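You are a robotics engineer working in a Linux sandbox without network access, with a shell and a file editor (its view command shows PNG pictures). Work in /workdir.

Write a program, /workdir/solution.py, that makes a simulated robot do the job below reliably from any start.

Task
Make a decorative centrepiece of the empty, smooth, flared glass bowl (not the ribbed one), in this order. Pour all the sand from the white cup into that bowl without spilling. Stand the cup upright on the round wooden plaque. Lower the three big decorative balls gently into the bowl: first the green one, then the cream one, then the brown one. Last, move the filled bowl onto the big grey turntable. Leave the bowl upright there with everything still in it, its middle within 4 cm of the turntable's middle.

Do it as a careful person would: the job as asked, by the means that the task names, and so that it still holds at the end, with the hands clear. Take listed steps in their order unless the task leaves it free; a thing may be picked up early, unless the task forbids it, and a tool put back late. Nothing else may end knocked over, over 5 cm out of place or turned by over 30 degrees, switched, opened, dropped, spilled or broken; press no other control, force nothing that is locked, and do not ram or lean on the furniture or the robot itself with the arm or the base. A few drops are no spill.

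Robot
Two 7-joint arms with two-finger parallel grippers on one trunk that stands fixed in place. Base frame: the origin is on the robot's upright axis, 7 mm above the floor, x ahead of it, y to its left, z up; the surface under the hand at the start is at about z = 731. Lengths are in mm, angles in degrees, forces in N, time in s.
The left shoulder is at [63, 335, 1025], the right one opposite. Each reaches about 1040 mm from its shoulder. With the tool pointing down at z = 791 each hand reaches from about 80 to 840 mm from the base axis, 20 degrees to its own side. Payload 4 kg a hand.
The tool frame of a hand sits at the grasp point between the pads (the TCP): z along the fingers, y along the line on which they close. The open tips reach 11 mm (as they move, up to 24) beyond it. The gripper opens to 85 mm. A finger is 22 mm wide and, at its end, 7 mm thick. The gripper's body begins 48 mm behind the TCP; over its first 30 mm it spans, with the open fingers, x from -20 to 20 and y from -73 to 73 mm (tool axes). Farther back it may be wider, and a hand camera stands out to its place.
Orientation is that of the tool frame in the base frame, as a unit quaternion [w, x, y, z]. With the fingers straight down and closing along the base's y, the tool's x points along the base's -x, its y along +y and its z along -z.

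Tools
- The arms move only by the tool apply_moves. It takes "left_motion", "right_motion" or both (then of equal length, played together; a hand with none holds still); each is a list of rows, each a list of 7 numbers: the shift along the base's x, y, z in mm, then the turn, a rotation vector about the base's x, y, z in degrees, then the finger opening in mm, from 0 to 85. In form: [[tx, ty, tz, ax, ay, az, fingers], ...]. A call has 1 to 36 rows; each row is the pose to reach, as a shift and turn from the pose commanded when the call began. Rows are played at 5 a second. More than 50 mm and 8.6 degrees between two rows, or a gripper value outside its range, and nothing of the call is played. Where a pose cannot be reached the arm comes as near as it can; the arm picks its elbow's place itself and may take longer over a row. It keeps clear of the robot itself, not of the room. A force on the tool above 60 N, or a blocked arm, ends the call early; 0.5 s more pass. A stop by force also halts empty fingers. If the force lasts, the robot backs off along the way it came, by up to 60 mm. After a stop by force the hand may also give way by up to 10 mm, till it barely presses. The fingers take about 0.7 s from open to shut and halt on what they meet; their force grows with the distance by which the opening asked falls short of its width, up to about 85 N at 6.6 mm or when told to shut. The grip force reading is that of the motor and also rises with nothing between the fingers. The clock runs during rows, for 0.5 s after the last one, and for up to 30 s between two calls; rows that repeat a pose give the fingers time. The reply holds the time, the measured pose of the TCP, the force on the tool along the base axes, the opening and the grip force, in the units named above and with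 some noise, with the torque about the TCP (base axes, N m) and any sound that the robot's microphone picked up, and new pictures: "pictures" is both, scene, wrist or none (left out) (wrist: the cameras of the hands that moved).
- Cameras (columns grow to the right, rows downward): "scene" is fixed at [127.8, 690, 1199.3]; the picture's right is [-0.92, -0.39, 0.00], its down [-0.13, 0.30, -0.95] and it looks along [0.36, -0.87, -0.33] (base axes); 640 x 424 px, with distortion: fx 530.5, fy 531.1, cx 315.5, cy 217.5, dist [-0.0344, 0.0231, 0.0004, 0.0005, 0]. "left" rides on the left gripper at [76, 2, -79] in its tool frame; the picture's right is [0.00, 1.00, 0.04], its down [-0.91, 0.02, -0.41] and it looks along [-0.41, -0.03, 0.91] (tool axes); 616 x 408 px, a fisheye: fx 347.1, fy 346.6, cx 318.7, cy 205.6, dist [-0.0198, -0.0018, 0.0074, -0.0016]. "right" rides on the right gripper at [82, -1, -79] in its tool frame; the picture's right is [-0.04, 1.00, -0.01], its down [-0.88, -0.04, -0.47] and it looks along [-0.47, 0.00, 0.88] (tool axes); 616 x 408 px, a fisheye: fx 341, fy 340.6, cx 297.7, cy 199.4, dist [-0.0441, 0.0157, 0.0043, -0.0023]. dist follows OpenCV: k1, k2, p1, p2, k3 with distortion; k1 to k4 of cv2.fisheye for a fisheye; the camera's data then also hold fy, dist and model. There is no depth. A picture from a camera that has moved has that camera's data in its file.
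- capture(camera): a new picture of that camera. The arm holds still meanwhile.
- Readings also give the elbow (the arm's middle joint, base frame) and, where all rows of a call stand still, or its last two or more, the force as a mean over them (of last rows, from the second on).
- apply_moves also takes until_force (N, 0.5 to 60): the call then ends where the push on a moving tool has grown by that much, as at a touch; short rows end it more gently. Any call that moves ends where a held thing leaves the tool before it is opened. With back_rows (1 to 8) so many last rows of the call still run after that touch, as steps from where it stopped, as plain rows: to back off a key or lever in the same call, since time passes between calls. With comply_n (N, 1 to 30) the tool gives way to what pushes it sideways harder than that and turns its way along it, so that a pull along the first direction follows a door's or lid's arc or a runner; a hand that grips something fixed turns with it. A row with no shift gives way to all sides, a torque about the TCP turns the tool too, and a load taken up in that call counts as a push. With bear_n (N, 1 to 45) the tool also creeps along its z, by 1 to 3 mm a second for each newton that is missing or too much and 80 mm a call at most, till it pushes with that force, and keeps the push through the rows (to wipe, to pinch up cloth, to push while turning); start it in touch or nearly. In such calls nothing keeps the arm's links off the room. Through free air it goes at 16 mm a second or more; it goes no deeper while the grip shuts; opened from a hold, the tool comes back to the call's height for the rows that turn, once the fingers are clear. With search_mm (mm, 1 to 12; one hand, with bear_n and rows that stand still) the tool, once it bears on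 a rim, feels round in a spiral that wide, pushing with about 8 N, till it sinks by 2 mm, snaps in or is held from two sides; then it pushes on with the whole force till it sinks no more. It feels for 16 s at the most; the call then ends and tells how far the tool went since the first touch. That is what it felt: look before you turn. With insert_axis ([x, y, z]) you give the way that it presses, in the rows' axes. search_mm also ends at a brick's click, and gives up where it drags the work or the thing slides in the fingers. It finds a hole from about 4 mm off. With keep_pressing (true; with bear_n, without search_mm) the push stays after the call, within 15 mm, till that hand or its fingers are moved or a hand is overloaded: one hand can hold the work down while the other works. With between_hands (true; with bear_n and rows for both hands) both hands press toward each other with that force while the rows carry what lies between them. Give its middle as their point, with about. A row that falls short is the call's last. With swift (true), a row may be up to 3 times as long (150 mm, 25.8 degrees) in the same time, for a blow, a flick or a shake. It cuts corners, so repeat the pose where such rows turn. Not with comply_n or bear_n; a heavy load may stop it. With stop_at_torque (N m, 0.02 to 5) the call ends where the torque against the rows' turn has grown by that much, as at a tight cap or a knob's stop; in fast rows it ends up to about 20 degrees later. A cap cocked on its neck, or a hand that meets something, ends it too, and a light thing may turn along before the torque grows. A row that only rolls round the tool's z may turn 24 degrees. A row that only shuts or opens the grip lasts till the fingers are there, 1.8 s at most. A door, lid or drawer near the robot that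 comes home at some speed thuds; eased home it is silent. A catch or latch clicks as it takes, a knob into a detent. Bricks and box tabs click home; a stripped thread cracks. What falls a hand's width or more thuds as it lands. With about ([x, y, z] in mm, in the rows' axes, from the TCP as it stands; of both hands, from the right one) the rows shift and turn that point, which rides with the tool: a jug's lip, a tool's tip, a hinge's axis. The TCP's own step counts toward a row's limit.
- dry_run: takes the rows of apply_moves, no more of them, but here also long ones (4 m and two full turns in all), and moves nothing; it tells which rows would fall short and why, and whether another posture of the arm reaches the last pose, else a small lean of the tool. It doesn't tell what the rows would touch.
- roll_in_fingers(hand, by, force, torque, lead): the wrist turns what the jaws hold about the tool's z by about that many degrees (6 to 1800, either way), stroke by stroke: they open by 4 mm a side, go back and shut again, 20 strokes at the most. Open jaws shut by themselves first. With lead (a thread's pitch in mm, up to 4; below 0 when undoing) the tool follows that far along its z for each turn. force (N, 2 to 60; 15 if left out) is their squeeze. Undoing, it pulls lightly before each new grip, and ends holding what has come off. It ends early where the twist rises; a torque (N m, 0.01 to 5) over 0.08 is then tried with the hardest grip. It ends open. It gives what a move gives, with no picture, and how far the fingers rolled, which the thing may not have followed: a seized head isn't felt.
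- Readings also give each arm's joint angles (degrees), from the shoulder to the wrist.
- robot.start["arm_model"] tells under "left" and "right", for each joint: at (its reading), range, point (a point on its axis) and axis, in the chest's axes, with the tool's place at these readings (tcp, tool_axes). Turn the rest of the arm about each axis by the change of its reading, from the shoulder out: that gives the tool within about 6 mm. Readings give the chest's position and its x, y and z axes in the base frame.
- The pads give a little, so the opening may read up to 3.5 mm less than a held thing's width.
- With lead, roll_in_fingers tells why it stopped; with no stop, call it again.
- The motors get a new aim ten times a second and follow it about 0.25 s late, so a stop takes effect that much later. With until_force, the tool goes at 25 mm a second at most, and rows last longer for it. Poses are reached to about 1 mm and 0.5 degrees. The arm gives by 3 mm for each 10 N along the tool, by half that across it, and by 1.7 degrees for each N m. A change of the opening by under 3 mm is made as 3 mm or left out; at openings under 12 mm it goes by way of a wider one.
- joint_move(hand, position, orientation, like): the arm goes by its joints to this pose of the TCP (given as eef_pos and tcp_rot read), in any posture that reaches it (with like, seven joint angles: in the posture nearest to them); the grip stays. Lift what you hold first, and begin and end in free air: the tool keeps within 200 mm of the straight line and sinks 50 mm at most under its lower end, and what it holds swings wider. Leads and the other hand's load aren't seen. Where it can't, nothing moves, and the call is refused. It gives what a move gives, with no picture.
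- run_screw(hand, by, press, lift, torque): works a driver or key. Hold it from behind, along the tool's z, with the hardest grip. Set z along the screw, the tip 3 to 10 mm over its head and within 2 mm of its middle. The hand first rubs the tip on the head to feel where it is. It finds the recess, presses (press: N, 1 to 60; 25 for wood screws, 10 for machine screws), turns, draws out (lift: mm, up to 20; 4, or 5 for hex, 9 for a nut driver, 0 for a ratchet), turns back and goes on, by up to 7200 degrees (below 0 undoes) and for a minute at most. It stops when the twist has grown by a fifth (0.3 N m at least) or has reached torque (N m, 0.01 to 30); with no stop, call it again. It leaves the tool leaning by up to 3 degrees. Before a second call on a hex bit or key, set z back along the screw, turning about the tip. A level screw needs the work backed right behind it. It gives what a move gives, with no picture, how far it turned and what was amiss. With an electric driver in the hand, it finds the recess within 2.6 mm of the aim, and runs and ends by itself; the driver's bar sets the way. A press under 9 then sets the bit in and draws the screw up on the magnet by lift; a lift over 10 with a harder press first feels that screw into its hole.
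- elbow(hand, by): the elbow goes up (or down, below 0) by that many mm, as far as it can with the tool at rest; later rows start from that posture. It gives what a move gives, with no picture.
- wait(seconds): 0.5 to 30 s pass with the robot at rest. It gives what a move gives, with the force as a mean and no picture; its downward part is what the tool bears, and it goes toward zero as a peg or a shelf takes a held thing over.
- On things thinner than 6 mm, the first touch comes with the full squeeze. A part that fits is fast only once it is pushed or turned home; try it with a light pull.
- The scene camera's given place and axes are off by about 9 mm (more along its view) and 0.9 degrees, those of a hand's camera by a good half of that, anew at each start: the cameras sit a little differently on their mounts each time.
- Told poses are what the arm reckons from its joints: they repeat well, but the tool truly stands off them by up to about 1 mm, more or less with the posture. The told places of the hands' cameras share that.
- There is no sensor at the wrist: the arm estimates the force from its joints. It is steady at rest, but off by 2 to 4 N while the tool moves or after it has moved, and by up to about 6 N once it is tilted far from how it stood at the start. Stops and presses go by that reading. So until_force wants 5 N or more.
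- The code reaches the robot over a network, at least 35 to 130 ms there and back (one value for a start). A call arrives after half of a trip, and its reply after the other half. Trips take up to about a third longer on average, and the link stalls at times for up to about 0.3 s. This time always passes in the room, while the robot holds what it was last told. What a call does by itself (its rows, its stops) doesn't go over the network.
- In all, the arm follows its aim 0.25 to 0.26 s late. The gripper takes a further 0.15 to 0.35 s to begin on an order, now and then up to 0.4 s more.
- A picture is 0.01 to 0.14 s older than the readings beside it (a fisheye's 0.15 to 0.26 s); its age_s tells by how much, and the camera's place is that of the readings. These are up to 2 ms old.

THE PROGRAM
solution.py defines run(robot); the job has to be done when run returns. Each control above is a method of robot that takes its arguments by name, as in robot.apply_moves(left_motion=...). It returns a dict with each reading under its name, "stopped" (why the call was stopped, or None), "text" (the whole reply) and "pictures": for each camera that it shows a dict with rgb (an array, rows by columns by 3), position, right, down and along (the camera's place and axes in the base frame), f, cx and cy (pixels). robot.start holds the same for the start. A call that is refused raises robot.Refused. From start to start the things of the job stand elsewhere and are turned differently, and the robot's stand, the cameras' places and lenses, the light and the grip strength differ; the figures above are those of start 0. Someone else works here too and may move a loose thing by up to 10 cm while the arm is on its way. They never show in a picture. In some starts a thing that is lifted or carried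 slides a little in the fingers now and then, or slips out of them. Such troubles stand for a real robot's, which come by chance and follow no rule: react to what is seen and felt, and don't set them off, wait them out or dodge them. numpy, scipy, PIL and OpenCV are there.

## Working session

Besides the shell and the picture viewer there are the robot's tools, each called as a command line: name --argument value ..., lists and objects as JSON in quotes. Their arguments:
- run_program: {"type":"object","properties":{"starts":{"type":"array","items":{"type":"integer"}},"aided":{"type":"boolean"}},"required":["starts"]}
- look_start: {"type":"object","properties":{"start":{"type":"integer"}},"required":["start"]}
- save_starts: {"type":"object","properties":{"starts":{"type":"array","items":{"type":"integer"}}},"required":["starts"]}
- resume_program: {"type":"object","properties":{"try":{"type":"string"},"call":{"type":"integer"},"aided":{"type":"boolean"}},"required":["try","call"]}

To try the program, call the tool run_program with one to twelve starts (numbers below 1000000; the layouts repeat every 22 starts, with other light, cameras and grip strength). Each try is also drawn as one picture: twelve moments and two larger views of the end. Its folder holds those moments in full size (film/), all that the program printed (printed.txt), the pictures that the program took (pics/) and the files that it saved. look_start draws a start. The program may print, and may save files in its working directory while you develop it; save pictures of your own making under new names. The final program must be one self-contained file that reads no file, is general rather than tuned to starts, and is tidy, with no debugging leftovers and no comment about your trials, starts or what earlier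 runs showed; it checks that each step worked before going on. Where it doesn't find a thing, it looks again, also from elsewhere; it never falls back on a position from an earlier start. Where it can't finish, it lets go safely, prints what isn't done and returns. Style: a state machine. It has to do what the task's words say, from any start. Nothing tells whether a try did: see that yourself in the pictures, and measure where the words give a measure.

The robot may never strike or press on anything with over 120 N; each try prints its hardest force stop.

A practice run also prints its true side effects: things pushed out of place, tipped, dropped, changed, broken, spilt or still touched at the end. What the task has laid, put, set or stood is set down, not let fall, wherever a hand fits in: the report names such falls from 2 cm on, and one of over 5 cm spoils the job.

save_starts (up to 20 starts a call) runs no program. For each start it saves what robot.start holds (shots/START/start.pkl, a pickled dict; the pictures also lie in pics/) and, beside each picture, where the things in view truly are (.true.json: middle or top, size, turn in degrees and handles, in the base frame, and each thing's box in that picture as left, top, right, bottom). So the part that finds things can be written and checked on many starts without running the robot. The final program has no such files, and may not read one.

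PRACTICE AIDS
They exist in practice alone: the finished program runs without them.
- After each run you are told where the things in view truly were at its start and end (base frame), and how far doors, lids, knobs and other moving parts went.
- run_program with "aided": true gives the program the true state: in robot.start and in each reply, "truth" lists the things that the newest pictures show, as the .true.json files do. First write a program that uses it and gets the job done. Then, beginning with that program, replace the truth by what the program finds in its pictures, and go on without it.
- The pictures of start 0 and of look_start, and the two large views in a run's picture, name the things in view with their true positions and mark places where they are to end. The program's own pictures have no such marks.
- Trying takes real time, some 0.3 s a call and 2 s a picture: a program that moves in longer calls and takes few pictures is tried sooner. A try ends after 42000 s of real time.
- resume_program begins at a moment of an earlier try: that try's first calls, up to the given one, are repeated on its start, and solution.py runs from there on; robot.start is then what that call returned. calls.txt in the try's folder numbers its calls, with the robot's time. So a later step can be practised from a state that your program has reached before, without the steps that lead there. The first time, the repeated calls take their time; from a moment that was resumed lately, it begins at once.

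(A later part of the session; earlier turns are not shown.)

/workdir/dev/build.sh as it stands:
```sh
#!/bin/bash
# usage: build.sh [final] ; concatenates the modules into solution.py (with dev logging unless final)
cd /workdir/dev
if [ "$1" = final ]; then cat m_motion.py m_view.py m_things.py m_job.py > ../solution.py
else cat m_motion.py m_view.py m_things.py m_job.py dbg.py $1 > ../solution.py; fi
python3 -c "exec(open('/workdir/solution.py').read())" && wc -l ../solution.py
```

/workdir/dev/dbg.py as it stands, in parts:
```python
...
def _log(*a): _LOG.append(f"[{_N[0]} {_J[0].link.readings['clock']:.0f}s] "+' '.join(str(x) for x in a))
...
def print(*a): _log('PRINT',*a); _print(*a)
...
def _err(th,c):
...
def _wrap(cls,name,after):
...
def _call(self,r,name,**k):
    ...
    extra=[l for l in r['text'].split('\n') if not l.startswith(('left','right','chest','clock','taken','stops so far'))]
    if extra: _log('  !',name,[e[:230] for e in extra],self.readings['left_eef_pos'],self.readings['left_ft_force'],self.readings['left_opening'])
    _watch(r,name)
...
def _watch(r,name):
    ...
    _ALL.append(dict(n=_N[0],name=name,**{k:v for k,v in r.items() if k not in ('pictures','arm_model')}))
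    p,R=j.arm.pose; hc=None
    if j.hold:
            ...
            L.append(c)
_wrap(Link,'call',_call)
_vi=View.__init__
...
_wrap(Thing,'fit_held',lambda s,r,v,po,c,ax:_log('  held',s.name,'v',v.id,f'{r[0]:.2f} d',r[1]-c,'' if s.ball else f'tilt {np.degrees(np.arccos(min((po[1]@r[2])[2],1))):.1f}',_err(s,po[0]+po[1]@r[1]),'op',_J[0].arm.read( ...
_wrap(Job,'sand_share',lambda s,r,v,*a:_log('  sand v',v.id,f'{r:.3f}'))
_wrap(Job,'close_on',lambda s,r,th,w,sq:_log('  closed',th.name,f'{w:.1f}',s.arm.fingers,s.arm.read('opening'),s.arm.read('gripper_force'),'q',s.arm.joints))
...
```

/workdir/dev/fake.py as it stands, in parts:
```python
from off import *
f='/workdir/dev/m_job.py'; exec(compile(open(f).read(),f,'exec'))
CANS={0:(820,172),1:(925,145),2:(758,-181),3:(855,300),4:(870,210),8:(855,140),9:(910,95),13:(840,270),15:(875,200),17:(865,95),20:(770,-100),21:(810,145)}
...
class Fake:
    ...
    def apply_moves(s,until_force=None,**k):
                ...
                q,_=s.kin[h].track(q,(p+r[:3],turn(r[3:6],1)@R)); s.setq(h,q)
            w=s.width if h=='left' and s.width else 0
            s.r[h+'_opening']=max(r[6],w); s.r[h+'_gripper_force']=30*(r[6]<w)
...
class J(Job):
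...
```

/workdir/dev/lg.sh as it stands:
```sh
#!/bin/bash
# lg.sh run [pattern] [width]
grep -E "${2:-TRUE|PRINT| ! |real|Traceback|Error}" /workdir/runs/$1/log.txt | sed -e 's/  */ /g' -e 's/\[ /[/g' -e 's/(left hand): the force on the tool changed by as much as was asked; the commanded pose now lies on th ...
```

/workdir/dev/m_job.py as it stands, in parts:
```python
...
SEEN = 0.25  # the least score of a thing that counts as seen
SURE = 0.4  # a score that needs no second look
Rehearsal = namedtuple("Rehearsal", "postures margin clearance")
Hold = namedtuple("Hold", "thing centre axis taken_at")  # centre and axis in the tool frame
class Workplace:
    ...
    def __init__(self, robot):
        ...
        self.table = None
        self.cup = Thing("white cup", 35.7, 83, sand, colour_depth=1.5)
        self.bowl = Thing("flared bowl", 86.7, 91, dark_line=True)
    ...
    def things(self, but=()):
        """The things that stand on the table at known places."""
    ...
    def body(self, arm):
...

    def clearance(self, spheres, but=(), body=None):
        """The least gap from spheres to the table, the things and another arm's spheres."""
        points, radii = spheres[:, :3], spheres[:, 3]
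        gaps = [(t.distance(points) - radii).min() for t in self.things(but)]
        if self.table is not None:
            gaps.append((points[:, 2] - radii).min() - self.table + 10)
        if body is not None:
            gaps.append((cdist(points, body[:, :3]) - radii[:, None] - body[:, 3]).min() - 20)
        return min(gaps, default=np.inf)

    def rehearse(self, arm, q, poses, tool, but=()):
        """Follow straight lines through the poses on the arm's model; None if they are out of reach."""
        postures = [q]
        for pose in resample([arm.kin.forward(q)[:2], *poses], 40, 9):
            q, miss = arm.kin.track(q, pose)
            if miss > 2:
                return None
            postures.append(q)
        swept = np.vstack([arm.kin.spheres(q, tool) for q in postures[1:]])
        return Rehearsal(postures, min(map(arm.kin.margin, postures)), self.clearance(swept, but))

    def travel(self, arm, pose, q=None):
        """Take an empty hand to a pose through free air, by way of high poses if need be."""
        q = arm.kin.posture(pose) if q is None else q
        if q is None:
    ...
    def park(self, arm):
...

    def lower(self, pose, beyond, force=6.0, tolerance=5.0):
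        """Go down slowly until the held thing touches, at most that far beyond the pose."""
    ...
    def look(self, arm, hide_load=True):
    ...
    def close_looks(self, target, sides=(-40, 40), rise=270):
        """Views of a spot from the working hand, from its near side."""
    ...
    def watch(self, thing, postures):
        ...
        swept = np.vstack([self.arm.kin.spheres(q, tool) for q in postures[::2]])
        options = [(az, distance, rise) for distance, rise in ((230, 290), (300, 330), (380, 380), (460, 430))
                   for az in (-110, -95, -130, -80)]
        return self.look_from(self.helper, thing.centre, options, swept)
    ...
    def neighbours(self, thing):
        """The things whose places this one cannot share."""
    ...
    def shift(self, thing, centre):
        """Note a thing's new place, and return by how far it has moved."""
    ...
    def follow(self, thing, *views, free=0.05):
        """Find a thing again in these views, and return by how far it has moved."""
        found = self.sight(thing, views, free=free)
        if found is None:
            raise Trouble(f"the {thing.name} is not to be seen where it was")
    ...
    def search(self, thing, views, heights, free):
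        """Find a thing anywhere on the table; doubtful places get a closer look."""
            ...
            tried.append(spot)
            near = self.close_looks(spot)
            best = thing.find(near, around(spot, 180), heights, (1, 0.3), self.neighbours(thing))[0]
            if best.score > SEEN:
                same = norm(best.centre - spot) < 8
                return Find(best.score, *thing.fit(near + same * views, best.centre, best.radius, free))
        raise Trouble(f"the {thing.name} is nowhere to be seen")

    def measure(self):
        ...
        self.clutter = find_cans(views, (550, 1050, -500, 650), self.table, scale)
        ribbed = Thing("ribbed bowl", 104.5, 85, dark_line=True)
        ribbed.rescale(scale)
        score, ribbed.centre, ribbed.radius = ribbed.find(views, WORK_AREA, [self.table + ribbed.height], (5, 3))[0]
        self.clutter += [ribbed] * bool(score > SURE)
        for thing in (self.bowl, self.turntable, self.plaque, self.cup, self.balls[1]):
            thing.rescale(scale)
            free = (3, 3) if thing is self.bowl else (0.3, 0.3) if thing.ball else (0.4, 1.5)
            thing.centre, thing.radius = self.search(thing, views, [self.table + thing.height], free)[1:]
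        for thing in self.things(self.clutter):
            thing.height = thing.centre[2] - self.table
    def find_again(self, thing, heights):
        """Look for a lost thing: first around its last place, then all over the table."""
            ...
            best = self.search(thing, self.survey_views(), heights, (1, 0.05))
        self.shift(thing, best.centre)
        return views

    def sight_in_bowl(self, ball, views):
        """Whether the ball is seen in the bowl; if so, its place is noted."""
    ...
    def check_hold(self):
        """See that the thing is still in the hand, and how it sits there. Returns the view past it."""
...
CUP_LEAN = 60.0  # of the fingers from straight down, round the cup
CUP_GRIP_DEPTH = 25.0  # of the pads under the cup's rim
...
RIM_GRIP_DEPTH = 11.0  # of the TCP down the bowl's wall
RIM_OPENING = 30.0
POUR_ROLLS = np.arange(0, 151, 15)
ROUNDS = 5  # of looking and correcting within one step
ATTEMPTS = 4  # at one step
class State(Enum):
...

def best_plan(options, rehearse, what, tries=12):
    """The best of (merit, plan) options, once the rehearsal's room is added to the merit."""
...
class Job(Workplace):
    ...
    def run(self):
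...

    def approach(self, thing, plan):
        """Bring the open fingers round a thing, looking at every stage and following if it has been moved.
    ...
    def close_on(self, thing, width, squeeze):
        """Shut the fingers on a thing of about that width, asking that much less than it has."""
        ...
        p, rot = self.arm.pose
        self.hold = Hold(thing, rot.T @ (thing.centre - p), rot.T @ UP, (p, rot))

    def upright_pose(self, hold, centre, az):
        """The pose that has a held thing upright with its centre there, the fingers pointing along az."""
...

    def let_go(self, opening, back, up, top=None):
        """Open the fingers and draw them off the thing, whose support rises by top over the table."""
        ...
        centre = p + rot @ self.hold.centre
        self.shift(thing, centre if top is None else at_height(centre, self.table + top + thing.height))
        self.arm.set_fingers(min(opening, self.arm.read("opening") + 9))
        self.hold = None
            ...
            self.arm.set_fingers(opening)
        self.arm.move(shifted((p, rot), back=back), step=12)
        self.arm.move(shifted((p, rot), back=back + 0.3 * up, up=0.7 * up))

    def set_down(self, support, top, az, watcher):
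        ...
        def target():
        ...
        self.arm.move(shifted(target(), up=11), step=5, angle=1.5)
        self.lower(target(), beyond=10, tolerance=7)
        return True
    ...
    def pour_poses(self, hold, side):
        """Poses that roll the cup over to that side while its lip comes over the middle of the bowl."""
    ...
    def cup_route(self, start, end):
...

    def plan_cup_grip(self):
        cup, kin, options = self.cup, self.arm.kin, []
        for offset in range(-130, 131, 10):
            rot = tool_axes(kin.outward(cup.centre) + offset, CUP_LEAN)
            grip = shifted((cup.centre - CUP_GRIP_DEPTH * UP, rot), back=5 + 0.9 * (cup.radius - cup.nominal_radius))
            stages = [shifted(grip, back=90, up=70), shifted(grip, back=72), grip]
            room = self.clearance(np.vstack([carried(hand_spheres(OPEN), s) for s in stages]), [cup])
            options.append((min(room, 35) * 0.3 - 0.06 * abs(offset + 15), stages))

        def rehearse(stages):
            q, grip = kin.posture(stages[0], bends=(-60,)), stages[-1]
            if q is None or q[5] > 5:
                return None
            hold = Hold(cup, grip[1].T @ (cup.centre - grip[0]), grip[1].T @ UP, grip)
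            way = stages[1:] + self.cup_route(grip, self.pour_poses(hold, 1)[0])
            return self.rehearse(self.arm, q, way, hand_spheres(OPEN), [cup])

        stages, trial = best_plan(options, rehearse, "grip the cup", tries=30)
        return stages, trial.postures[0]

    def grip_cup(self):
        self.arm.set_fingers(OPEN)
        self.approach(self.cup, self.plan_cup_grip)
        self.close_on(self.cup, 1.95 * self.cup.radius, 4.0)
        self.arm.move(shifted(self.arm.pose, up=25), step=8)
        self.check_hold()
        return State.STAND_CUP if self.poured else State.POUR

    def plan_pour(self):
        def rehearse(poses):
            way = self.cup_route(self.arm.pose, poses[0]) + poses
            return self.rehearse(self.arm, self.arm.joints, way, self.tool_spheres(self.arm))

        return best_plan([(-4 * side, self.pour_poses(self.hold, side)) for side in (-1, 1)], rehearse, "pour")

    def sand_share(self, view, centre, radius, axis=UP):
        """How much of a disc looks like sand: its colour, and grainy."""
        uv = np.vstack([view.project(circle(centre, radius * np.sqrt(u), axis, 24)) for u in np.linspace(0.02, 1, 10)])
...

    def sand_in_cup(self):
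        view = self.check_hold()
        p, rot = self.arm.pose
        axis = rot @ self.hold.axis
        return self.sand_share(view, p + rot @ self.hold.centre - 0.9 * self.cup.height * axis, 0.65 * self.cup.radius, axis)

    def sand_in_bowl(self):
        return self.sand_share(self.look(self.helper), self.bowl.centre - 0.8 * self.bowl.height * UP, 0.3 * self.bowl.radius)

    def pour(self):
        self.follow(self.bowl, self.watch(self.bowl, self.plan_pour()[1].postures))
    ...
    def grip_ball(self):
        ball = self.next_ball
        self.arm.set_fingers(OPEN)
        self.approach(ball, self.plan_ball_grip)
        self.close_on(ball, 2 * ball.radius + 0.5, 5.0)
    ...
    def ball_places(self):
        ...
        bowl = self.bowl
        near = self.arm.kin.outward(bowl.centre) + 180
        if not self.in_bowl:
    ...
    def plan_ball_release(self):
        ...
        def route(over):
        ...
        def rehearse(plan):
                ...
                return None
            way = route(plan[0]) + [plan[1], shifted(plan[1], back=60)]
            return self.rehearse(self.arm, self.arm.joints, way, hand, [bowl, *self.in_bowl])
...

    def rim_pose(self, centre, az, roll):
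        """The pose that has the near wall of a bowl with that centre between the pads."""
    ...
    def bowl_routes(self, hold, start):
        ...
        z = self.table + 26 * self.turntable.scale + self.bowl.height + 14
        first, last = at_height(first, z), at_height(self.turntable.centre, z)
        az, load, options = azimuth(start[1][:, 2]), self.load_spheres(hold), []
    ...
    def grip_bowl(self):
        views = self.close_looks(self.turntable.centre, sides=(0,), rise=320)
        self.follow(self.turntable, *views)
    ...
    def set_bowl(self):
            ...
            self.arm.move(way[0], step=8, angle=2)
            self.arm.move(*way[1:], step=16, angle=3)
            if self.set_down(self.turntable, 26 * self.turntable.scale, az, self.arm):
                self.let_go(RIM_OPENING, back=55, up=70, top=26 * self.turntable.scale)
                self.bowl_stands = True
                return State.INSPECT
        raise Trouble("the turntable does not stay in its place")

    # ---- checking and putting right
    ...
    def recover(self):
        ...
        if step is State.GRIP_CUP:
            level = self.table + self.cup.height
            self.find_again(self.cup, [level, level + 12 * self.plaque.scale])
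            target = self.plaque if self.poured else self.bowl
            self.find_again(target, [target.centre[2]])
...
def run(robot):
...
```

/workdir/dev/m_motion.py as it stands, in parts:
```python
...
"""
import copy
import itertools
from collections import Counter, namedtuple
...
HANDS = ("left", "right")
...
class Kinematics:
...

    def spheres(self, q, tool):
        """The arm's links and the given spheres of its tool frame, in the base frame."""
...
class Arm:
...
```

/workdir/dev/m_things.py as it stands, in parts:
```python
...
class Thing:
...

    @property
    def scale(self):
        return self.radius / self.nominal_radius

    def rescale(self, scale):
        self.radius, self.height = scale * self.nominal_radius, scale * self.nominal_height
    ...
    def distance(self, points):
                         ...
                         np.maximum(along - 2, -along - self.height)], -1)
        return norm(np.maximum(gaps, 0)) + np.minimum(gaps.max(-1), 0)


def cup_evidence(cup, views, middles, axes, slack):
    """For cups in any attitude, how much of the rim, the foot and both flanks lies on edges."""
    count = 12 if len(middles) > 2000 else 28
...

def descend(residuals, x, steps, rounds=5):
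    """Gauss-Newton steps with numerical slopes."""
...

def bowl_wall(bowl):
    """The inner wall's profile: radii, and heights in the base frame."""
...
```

```bash
cd /workdir/dev; python3 - <<'EOF'
s=open('m_things.py').read()
a=s.index("def cup_evidence("); b=s.index("def descend(")
s=s[:a]+'''class Cup(Thing):
    """The cup, which can also be found by its whole outline when it has fallen over."""

    def outline_evidence(self, views, middles, axes, slack):
        """For cups in any attitude, how much of the rim, the foot and both flanks lies on edges."""
        count = 12 if len(middles) > 2000 else 28
        foot, half = 0.8 * self.radius, axes * self.height / 2
        taper = (self.radius - foot) / self.height
        spokes = circle(np.zeros_like(axes), 1.0, axes, count)
        agreed, seen, white = 0.0, 0.15 * len(views), 0.0
        for view in views:
            sight = view.eye - middles
            rise = np.sum(sight * axes, 1, keepdims=True)
            toward = sight - rise * axes
            cosine = np.clip((self.radius + taper * (rise - self.height / 2)) / norm(toward)[:, None], -1, 1)
            front = np.sum(spokes * unit(toward)[:, None], 2) > cosine
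            lines = [((middles + half)[:, None] + self.radius * spokes, front | (rise > self.height / 2)),
                     ((middles - half)[:, None] + foot * spokes, front | (rise < -self.height / 2))]
            for side in (-1, 1):
                spoke = cosine * unit(toward) + side * np.sqrt(1 - cosine ** 2) * unit(np.cross(axes, toward))
                ends = middles - half + foot * spoke, middles + half + self.radius * spoke
                lines.append((np.linspace(*ends, count // 2, axis=1), cosine < 1))
            for points, shown in lines:
                uv = view.project(points)
                weight = sample(view.clear, uv) * shown / (2.4 * count)
                agree = view.on_edge(uv, np.gradient(uv, axis=1), slack * view.focal[0] / np.median(norm(sight)))
                agreed, seen = agreed + (agree * weight).sum(1), seen + weight.sum(1)
            white = white + grey(view.tone(view.project(middles)), None) / len(views)
        return agreed / seen * (0.3 + 0.7 * white)

    def settle(self, views, centre, axis):
        """Score, rim centre and axis of the best fit near these, by ever smaller random steps."""
        middle, chance = centre - axis * self.height / 2, np.random.default_rng(0)
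        for spread in (5, 4, 3, 2.2, 1.6, 1.1, 0.8):
            steps = np.vstack([np.zeros(6), chance.normal(scale=spread, size=(400, 6))])
            middles, axes = middle + steps[:, :3] * [1, 1, 0.6], unit(axis + steps[:, 3:] / 32)
            scores = self.outline_evidence(views, middles, axes, 0.4 + 0.45 * spread)
            middle, axis = middles[scores.argmax()], axes[scores.argmax()]
        return scores.max(), middle + axis * self.height / 2, axis

    def find_dropped(self, views, area, table, taken):
        """Score, rim centre and axis of the cup, standing or lying on the table or on something low."""
        places = np.meshgrid(np.arange(*area[:2], 8.0), np.arange(*area[2:], 8.0), table + np.array([40, 56]))
        places = np.stack(places, -1).reshape(-1, 3)
        for other in taken:
            places = places[other.distance(places) > 15]
        attitudes = np.vstack([heading(np.arange(0, 360, 15)), UP])
        middles, axes = np.repeat(places, len(attitudes), 0), np.tile(attitudes, (len(places), 1))
        score = np.concatenate([self.outline_evidence(views, middles[i:i + 20000], axes[i:i + 20000], 3.0)
                                for i in range(0, len(axes), 20000)])
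        finds = []
        for _ in range(12):
            middle, axis = middles[score.argmax()], axes[score.argmax()]
            score[(norm(middles - middle) < 25) & (axes @ axis > 0.75)] = -1
            finds.append(self.settle(views, middle + axis * self.height / 2, axis))
        return max(finds, key=lambda find: find[0])


'''+s[b:]
s=s.replace('''    def rescale(self, scale):''','''    @property
    def upright(self):
        return self.axis[2] > 0.97

    def rescale(self, scale):''')
open('m_things.py','w').write(s)

s=open('m_job.py').read()
def rep(a,b,n=1):
    global s
    assert s.count(a)>=1,a
    s=s.replace(a,b)
def between(a,b,new):
    global s
    i=s.index(a); j=s.index(b,i); s=s[:i]+new+s[j:]
rep('Thing("white cup", 35.7','Cup("white cup", 35.7')
between("    def clearance(","    def travel(",'''    def clearance(self, spheres, but=(), body=None):
        """The least gap from spheres to the table, the things and another arm's spheres."""
        points, radii = spheres[:, :3], spheres[:, 3]
        gaps = [thing.gap(spheres) for thing in self.things(but)]
        if self.table is not None:
            gaps.append((points[:, 2] - radii).min() - self.table + 10)
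        if body is not None:
            gaps.append((cdist(points, body[:, :3]) - radii[:, None] - body[:, 3]).min() - 20)
        return min(gaps, default=np.inf)

    def rehearse(self, arm, q, poses, tool, but=()):
        """Follow straight lines through the poses on the arm's model; None if they are out of reach."""
        postures = [q]
        for pose in resample([arm.kin.forward(q)[:2], *poses], 40, 9):
            q, miss = arm.kin.track(q, pose)
            if miss > 2:
                return None
            postures.append(q)
        first, *rest = [arm.kin.spheres(q, tool) for q in postures]
        swept = np.vstack(rest)
        left_behind = [t for t in self.things() if self.hold and t.gap(swept) > t.gap(first) - 5]
        return Rehearsal(postures, min(map(arm.kin.margin, postures)), self.clearance(swept, [*but, *left_behind]))

''')
rep('''    def lower(self, pose''','''    def work_with(self, arm):
        self.arm, self.helper = arm, self.other(arm)
        self.park(self.helper)

    def lower(self, pose''')
rep('''        options = [(az, distance, rise) for distance, rise in ((230, 290), (300, 330), (380, 380), (460, 430))
                   for az in (-110, -95, -130, -80)]''','''        side = np.sign(self.helper.kin.shoulder[1])
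        options = [(side * az, distance, rise) for distance, rise in ((230, 290), (300, 330), (380, 380), (460, 430))
                   for az in (110, 95, 130, 80)]''')
rep('''        found = self.sight(thing, views, free=free)
        if found is None:''','''        if thing.upright:
            found = self.sight(thing, views, free=free)
        else:
            score, centre, thing.axis = thing.settle(views, thing.centre, thing.axis)
            found = Find(score, centre, thing.radius) if score > SEEN else None
        if found is None:''')
rep('''            near = self.close_looks(spot)
            best = thing.find(near, around(spot, 180), heights, (1, 0.3), self.neighbours(thing))[0]
            if best.score > SEEN:
                same = norm(best.centre - spot) < 8
                return Find(best.score, *thing.fit(near + same * views, best.centre, best.radius, free))
''','''            near = self.close_looks(spot, rise=200 if thing.ball and self.clutter else 290)
            for found in thing.find(near, around(spot, 180), heights, free, self.neighbours(thing)):
                if found.score + thing.evidence(views, found.centre[None], found.radius, 1.5)[0] > SURE:
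                    return found
''')
between('''        ribbed = Thing("ribbed bowl"''','''        for thing in self.things(self.clutter):''','''        ribbed = Thing("ribbed bowl", 104.5, 85, dark_line=True)
        self.clutter.append(ribbed)
        for thing in (self.turntable, self.bowl, ribbed, self.plaque, self.cup, self.balls[1]):
            thing.rescale(scale)
            free = (3, 3) if thing.dark_line else (0.3, 0.3) if thing.ball else (0.4, 2)
            thing.centre, thing.radius = self.search(thing, views, [self.table + thing.height], free)[1:]
''')
rep('''    def sight_in_bowl(''','''    def find_cup_again(self):
        """Look for the cup around its last place, whichever way up it is."""
        cup = self.cup
        views = self.close_looks(at_height(cup.centre, self.table + 45), sides=(-60, 0, 60), rise=300)
        score, centre, cup.axis = cup.find_dropped(views, around(cup.centre, 220), self.table, self.balls + self.clutter)
        if score > SURE:
            cup.centre = centre
        if score < SURE or cup.upright:
            cup.axis = UP
            self.find_again(cup, self.table + cup.height + np.array([0, 12, 26]) * cup.scale)

    def sight_in_bowl(''')
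rep('''        self.shift(thing, best.centre)
        return views
''','''        self.shift(thing, best.centre)
''')
rep("rot.T @ (thing.centre - p), rot.T @ UP, (p, rot))","rot.T @ (thing.centre - p), rot.T @ thing.axis, (p, rot))")
between("    def plan_cup_grip(","    def plan_pour(",'''    def plan_cup_grip(self):
        cup, kin, options = self.cup, self.arm.kin, []
        tilt = Rotation.align_vectors([cup.axis], [UP])[0].as_matrix()
        for offset in range(-180, 180, 10):
            rot = tilt @ tool_axes(kin.outward(cup.centre) + offset, CUP_LEAN)
            grip = shifted((cup.centre - CUP_GRIP_DEPTH * cup.axis, rot), back=5 + 0.9 * (cup.radius - cup.nominal_radius))
            stages = [shifted(grip, back=90, up=70), shifted(grip, back=72), grip]
            room = self.clearance(np.vstack([carried(hand_spheres(OPEN), s) for s in stages]), [cup])
            awkward = 0.06 * abs(offset + 15) if cup.upright else 30 * rot[2, 2]
            options.append((min(room, 35) * 0.3 - awkward, stages))

        def rehearse(stages):
            q, grip = kin.posture(stages[0], bends=(60, -60) if self.poured else (-60,)), stages[-1]
            if q is None or (q[5] > 5 and not self.poured):
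                return None
            hold = Hold(cup, grip[1].T @ (cup.centre - grip[0]), grip[1].T @ cup.axis, grip)
            onward = [shifted(grip, up=130)] if self.poured else self.cup_route(grip, self.pour_poses(hold, 1)[0])
            return self.rehearse(self.arm, q, stages[1:] + onward, hand_spheres(OPEN), [cup])

        stages, trial = best_plan(options, rehearse, "grip the cup", tries=30)
        return stages, trial.postures[0]

    def grip_cup(self):
        self.choose_arm(self.plan_cup_grip, HANDS if self.poured else HANDS[:1])
        self.arm.set_fingers(OPEN)
        self.approach(self.cup, self.plan_cup_grip)
        self.close_on(self.cup, 1.95 * self.cup.radius, 4.5)
        self.arm.move(shifted(self.arm.pose, up=25), step=8)
        self.check_hold()
        if not self.poured:
            return State.POUR
        self.arm.move(shifted(self.arm.pose, up=105), step=20)
        centre = at_height(self.plaque.centre, self.table + self.cup.height + 110)
        self.travel(self.arm, self.upright_pose(self.hold, centre, self.arm.kin.outward(centre)))
        return State.STAND_CUP

''')
rep('''    def approach(self, thing, plan):''','''    def choose_arm(self, plan, hands=HANDS):
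        """Work with the first of these hands for which there is a plan."""
        for hand in hands[:-1]:
            self.arm, self.helper = self.arms[hand], self.other(self.arms[hand])
            with contextlib.suppress(Trouble):
                plan()
                break
        else:
            self.arm, self.helper = self.arms[hands[-1]], self.other(self.arms[hands[-1]])
        self.park(self.helper)

    def approach(self, thing, plan):''')
rep('''    def work_with(self, arm):
        self.arm, self.helper = arm, self.other(arm)
        self.park(self.helper)

''','')
between("    def sand_share(","    def pour(self)",'''    def sand_in_cup(self):
        view = self.check_hold()
        p, rot = self.arm.pose
        axis = rot @ self.hold.axis
        return sand_share(view, p + rot @ self.hold.centre - 0.9 * self.cup.height * axis, 0.65 * self.cup.radius, axis)

    def sand_in_bowl(self):
        return sand_share(self.look(self.helper), self.bowl.centre - 0.8 * self.bowl.height * UP, 0.3 * self.bowl.radius)

''')
rep('''        ball = self.next_ball
        self.arm.set_fingers(OPEN)''','''        ball = self.next_ball
        self.choose_arm(self.plan_ball_grip)
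        self.arm.set_fingers(OPEN)''')
rep("near = self.arm.kin.outward(bowl.centre) + 180","near = self.bowl_carrier().kin.outward(bowl.centre) + 180")
rep('''        self.shift(thing, centre if top is None else at_height(centre, self.table + top + thing.height))
''','''        if top is not None:
            centre, thing.axis = at_height(centre, self.table + top + thing.height), UP
        self.shift(thing, centre)
''')
rep("self.lower(target(), beyond=10, tolerance=7)","self.lower(target(), beyond=10, force=10 if self.hold.thing is self.bowl else 6.5, tolerance=7)")
rep('''    def rim_pose(''','''    def bowl_carrier(self):
        """The arm that needs to stretch least for the bowl's way, or else for its first part."""
        def stretch(arm):
            start, end = (arm.kin.stretch(thing.centre) for thing in (self.bowl, self.turntable))
            return max(start, min(end, CARRY_REACH))

        return min(self.arms.values(), key=stretch)

    def bowl_goal(self):
        """Where the bowl's foot is to go: the turntable, or a free place halfway where the other arm takes over."""
        if self.arm.kin.stretch(self.turntable.centre) < CARRY_REACH:
            return at_height(self.turntable.centre, self.table + 26 * self.turntable.scale)
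        places = [np.array([x, y, self.table]) for x in range(500, 701, 25) for y in range(-100, 151, 25)]
        others = self.things([self.bowl, *self.balls])
        return max(places, key=lambda p: min(130, *(t.distance(p + 5 * UP) for t in others)) - 0.02 * norm(p - self.bowl.centre))

    def rim_pose(''')
rep('''        first, last = at_height(first, z), at_height(self.turntable.centre, z)''','''        first, last = at_height(first, z), at_height(self.bowl_goal(), z)''')
rep('''        views = self.close_looks(self.turntable.centre, sides=(0,), rise=320)''','''        self.choose_arm(self.plan_bowl_grip, [self.bowl_carrier().hand])
        views = self.close_looks(self.turntable.centre, sides=(0,), rise=320)''')
rep('''            self.arm.move(*way[1:], step=16, angle=3)
''','''            self.arm.move(*way[1:], step=16, angle=3)
            if self.bowl_goal()[2] == self.table:
                pose = self.upright_pose(self.hold, self.bowl_goal() + self.bowl.height * UP, az)
                self.lower(pose, beyond=10, force=10, tolerance=7)
                self.let_go(RIM_OPENING, back=55, up=70, top=0)
                return State.GRIP_BOWL
''')
rep("RIM_OPENING = 30.0\n","RIM_OPENING = 30.0\nCARRY_REACH = 880.0  # from the shoulder; farther out an arm sags under the filled bowl\n")
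rep('''            level = self.table + self.cup.height
            self.find_again(self.cup, [level, level + 12 * self.plaque.scale])
''','''            self.find_cup_again()
            if not (self.cup.upright or self.poured):
                print("The cup has fallen over with sand in it.")
                return State.GIVE_UP
''')
open('m_job.py','w').write(s)

s=open('m_things.py').read()
rep('''class Cup(Thing):''','''class Cup(Thing):''')
rep('''        return norm(np.maximum(gaps, 0)) + np.minimum(gaps.max(-1), 0)
''','''        return norm(np.maximum(gaps, 0)) + np.minimum(gaps.max(-1), 0)

    def gap(self, spheres):
        return (self.distance(spheres[:, :3]) - spheres[:, 3]).min()
''')
rep('''def bowl_wall(bowl):''','''def sand_share(view, centre, radius, axis=UP):
    """How much of a disc looks like sand: its colour, and the grain that it shows at this distance."""
    uv = np.vstack([view.project(circle(centre, radius * np.sqrt(u), axis, 24)) for u in np.linspace(0.02, 1, 10)])
    level = view.soft.mean(2) + 0.03
    grain = blur(np.abs(level / blur(level, 4) - 1), 3) * norm(centre - view.eye)
    return float(np.mean(sand(view.tone(uv), None) * ramp(sample(grain, uv), 11, 19)))


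def bowl_wall(bowl):''')
open('m_things.py','w').write(s)
s=open('m_motion.py').read()
rep("import copy\n","import contextlib\nimport copy\n")
rep('''    def spheres(self, q, tool):''','''    def stretch(self, p):
        return norm(p[:2] - self.shoulder[:2])

    def spheres(self, q, tool):''')
open('m_motion.py','w').write(s)

s=open('dbg.py').read()
rep('''_wrap(Job,'sand_share',lambda s,r,v,*a:_log('  sand v',v.id,f'{r:.3f}'))''','''_ss=sand_share
def sand_share(v,*a):
    r=_ss(v,*a); _log('  sand v',v.id,f'{r:.3f}'); return r
_wrap(Cup,'find_dropped',lambda s,r,views,*a:_log('   dropped v',[v.id for v in views],f'{r[0]:.2f}',r[1]-r[2]*s.height/2,r[2]*57,_err(s,r[1]-r[2]*s.height/2)))''')
between("    p,R=j.arm.pose; hc=None","_wrap(Link,'call',_call)",'''    p,R=j.arm.pose; held=None; N={'white cup':'sand cup','flared bowl':'flared bowl'}
    if j.hold:
        o=[t for t in T if t['name']==N.get(j.hold.thing.name,'decorative ball')]
        if o:
            held=min(o,key=lambda t:norm(t['centre']-p)); rel=R.T@(held['centre']-p)
            if _HELD[0] is not j.hold.taken_at: _HELD[:]=j.hold.taken_at,rel
            if norm(rel-_HELD[1])>(3 if j.arm.squeezes() else 12): _log('TRUE slid',j.hold.thing.name,name,rel-_HELD[1],'tilt',held.get('tilt'),'op',j.arm.read('opening'),j.arm.read('gripper_force')); _HELD[1]=rel
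    for t in T:
        if t['name'] not in ('sand cup','flared bowl','decorative ball','round wooden plaque','turntable','ribbed bowl','black spray paint can'): continue
        c=np.array(t.get('centre',t.get('top')),float); L=_TR.setdefault(t['name'],[])
        if not L or min(norm(c-x) for x in L)>6 or t is held:
            inb='ball' in t['name'] and any(norm(c[:2]-b['centre'][:2])<70 for b in T if b['name']=='flared bowl')
            if L and (_N[0]>30 or 'ball' not in t['name'] or len(L)>2) and t is not held and not inb: _log('TRUE moved',t['name'],name,c,'by',round(min(norm(c-x) for x in L)),'tcp',p.round())
            if 'ball' not in t['name']: L.clear()
            L.append(c)
''')
rep("self.readings['left_eef_pos'],self.readings['left_ft_force'],self.readings['left_opening']","_J[0].arm.read('eef_pos'),_J[0].arm.read('ft_force'),_J[0].arm.read('opening')")
rep("[e[:230] for e in extra]","['touch' if 'as was asked' in e else e.split('; the commanded')[0][:200] for e in extra]")
open('dbg.py','w').write(s)
EOF
sed -i 's/TRUE|PRINT| ! |real/TRUE|PRINT|heard|stopped|real/' lg.sh; python3 fake.py 0 'range(22)' | cut -c1-200 | awk '{print $1,$2,$3,$4,$11,$12,$13,$14,$15,$16,$17,$18,$19,$20}'; ./build.sh
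```

```text
0 gc:14/61 p:14/21 sco:17/23 gb:21/62 GRIP_BOWL: the fingers did not close on the flared
1 gc:14/63 p:14/18 sco:33/28 gb:31/67 GRIP_BOWL: the fingers did not close on the flared
2 gc:12/47 p:12/20 sco:26/27 gb:9/62 GRIP_BOWL: the fingers did not close on the flared
3 gc:15/66 p:15/15 sco:21/28 left hand fell short of its pose | mm 0
4 gc:14/72 p:14/15 sco:23/28 gb:31/70 GRIP_BOWL: the fingers did not close on the flared
5 gc:12/62 p:12/19 sco:15/28 gb:32/67 GRIP_BOWL: the fingers did not close on the flared
6 gc:12/55 p:12/21 sco:21/27 gb:32/60 GRIP_BOWL: the fingers did not close on the flared
7 gc:19/63 p:19/15 sco:22/28 gb:28/70 GRIP_BOWL: the fingers did not close on the flared
8 gc:14/26 p:13/15 sco:30/28 gb:20/70 GRIP_BOWL: the fingers did not close on the flared
9 gc:13/55 p:13/21 sco:31/27 gb:24/60 GRIP_BOWL: the fingers did not close on the flared
10 gc:13/35 p:14/15 sco:36/28 gb:29/70 GRIP_BOWL: the fingers did not close on the flared
11 gc:13/62 p:13/17 sco:35/28 gb:23/69 GRIP_BOWL: the fingers did not close on the flared
12 gc:19/63 p:19/15 sco:20/28 gb:28/70 GRIP_BOWL: the fingers did not close on the flared
13 gc:14/68 p:14/19 sco:18/28 gb:28/67 GRIP_BOWL: the fingers did not close on the flared
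14 gc:15/63 p:15/18 sco:33/28 gb:32/67 GRIP_BOWL: the fingers did not close on the flared
15 gc:13/55 p:13/21 sco:25/27 gb:31/62 GRIP_BOWL: the fingers did not close on the flared
16 gc:14/62 p:14/21 sco:20/27 gb:18/62 GRIP_BOWL: the fingers did not close on the flared
17 gc:12/52 p:12/22 sco:28/26 gb:19/58 GRIP_BOWL: the fingers did not close on the flared
18 gc:12/59 p:12/18 sco:33/28 gb:15/67 GRIP_BOWL: the fingers did not close on the flared
19 gc:12/49 p:12/22 sco:10/27 gb:12/59 cbt:21/38 OK | mm 8 calls 101 looks 58
20 gc:14/54 p:14/21 sco:24/27 gb:9/62 GRIP_BOWL: the fingers did not close on the flared
21 gc:11/52 p:11/22 sco:19/26 gb:17/58 GRIP_BOWL: the fingers did not close on the flared
1783 ../solution.py
```

```bash
cd /workdir/dev; sed -i "s/w=s.width if h=='left' and s.width else 0/w=s.width or 0/" fake.py; python3 fake.py 0 'range(22)' 0 q;  python3 fake.py 100 'range(22)' 1 q; python3 fake.py 100 'range(22)' 2 q
```

```text
3 gc:15/66 p:15/15 sco:21/28 ggb:46/37 lgb:44/67 gcb:41/56 lcb:15/72 LOWER_BALL: the left hand fell short of its pose | mm 0 calls 64 looks 38 1s
12 moved flared bowl [ 50. -75.] gc:19/70 p:19/15 sco:26/28 ggb:47/56 lgb:42/66 gcb:43/52 lcb:20/39 LOWER_BALL: the left hand fell short of its pose | mm 0 calls 63 looks 38 1s
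```

```bash
cd /workdir/dev; python3 - <<'EOF'
import fake
from fake import *
_p=fake._p
m=Arm.move
def mv(s,*p,**k):
    q=s.joints
    try: return m(s,*p,**k)
    except Trouble: _p(q.round(),s.joints.round(),[rotvec(x[1]@s.kin.forward(q)[1].T) for x in p]); raise
Arm.move=mv
J(3,0,3).run(); _p(J(3).arm.kin.low,J(3).arm.kin.high)
EOF
```

```text
[17. 59.  7. 23. -6. 88.  2.] [ 15.  68.  11.   2. -12. 117.  -2.] [array([0., 0., 0.])]
[-175. -126. -175.    2. -175. -117. -175.] [175. 126. 175. 145. 175. 117. 175.]
```

```bash
cd /workdir/dev; cat > ed.py <<'EOF'
class F:
    def __init__(s,n): s.n='/workdir/dev/'+n+'.py'; s.s=open(s.n).read()
    def rep(s,a,b):
        assert a in s.s,a
        s.s=s.s.replace(a,b); s.save()
    def between(s,a,b,new):
        i=s.s.index(a); j=s.s.index(b,i); s.s=s.s[:i]+new+s.s[j:]; s.save()
    def save(s): open(s.n,'w').write(s.s)
J,T,M,V,D=map(F,('m_job','m_things','m_motion','m_view','dbg'))
EOF
python3 - <<'EOF'
from ed import *
J.rep("way = route(plan[0]) + [plan[1], shifted(plan[1], back=60)]","way = route(plan[0]) + [plan[1], *retreat(plan[1])]")
J.rep('''        self.arm.move(shifted((p, rot), back=back), step=12)
        self.arm.move(shifted((p, rot), back=back + 0.3 * up, up=0.7 * up))
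''','''        self.arm.move(*retreat((p, rot)), step=14)
''')
J.rep("def let_go(self, opening, back, up, top=None):","def let_go(self, opening, top=None):")
import re
J.s=re.sub(r"(let_go\(.*?), back=\d+, up=\d+",r"\1",J.s)
J.rep('''def best_plan(''','''def retreat(pose):
    """The way of open fingers off what they have let go."""
    return shifted(pose, back=65), shifted(pose, back=85, up=45)


def best_plan(''')
EOF
grep -n 'let_go(' m_job.py; python3 fake.py 0 'range(22)' 0 q;  python3 fake.py 100 'range(22)' 1 q; ./build.sh
```

```text
446:    def let_go(self, opening, top=None):
614:                self.let_go(OPEN, top=12 * self.plaque.scale)
720:            self.let_go(2 * ball.radius + 8)
822:                self.let_go(RIM_OPENING, top=0)
825:                self.let_go(RIM_OPENING, top=26 * self.turntable.scale)
859:            self.let_go(min(arm.read("opening") + 25, OPEN))
1787 ../solution.py
```

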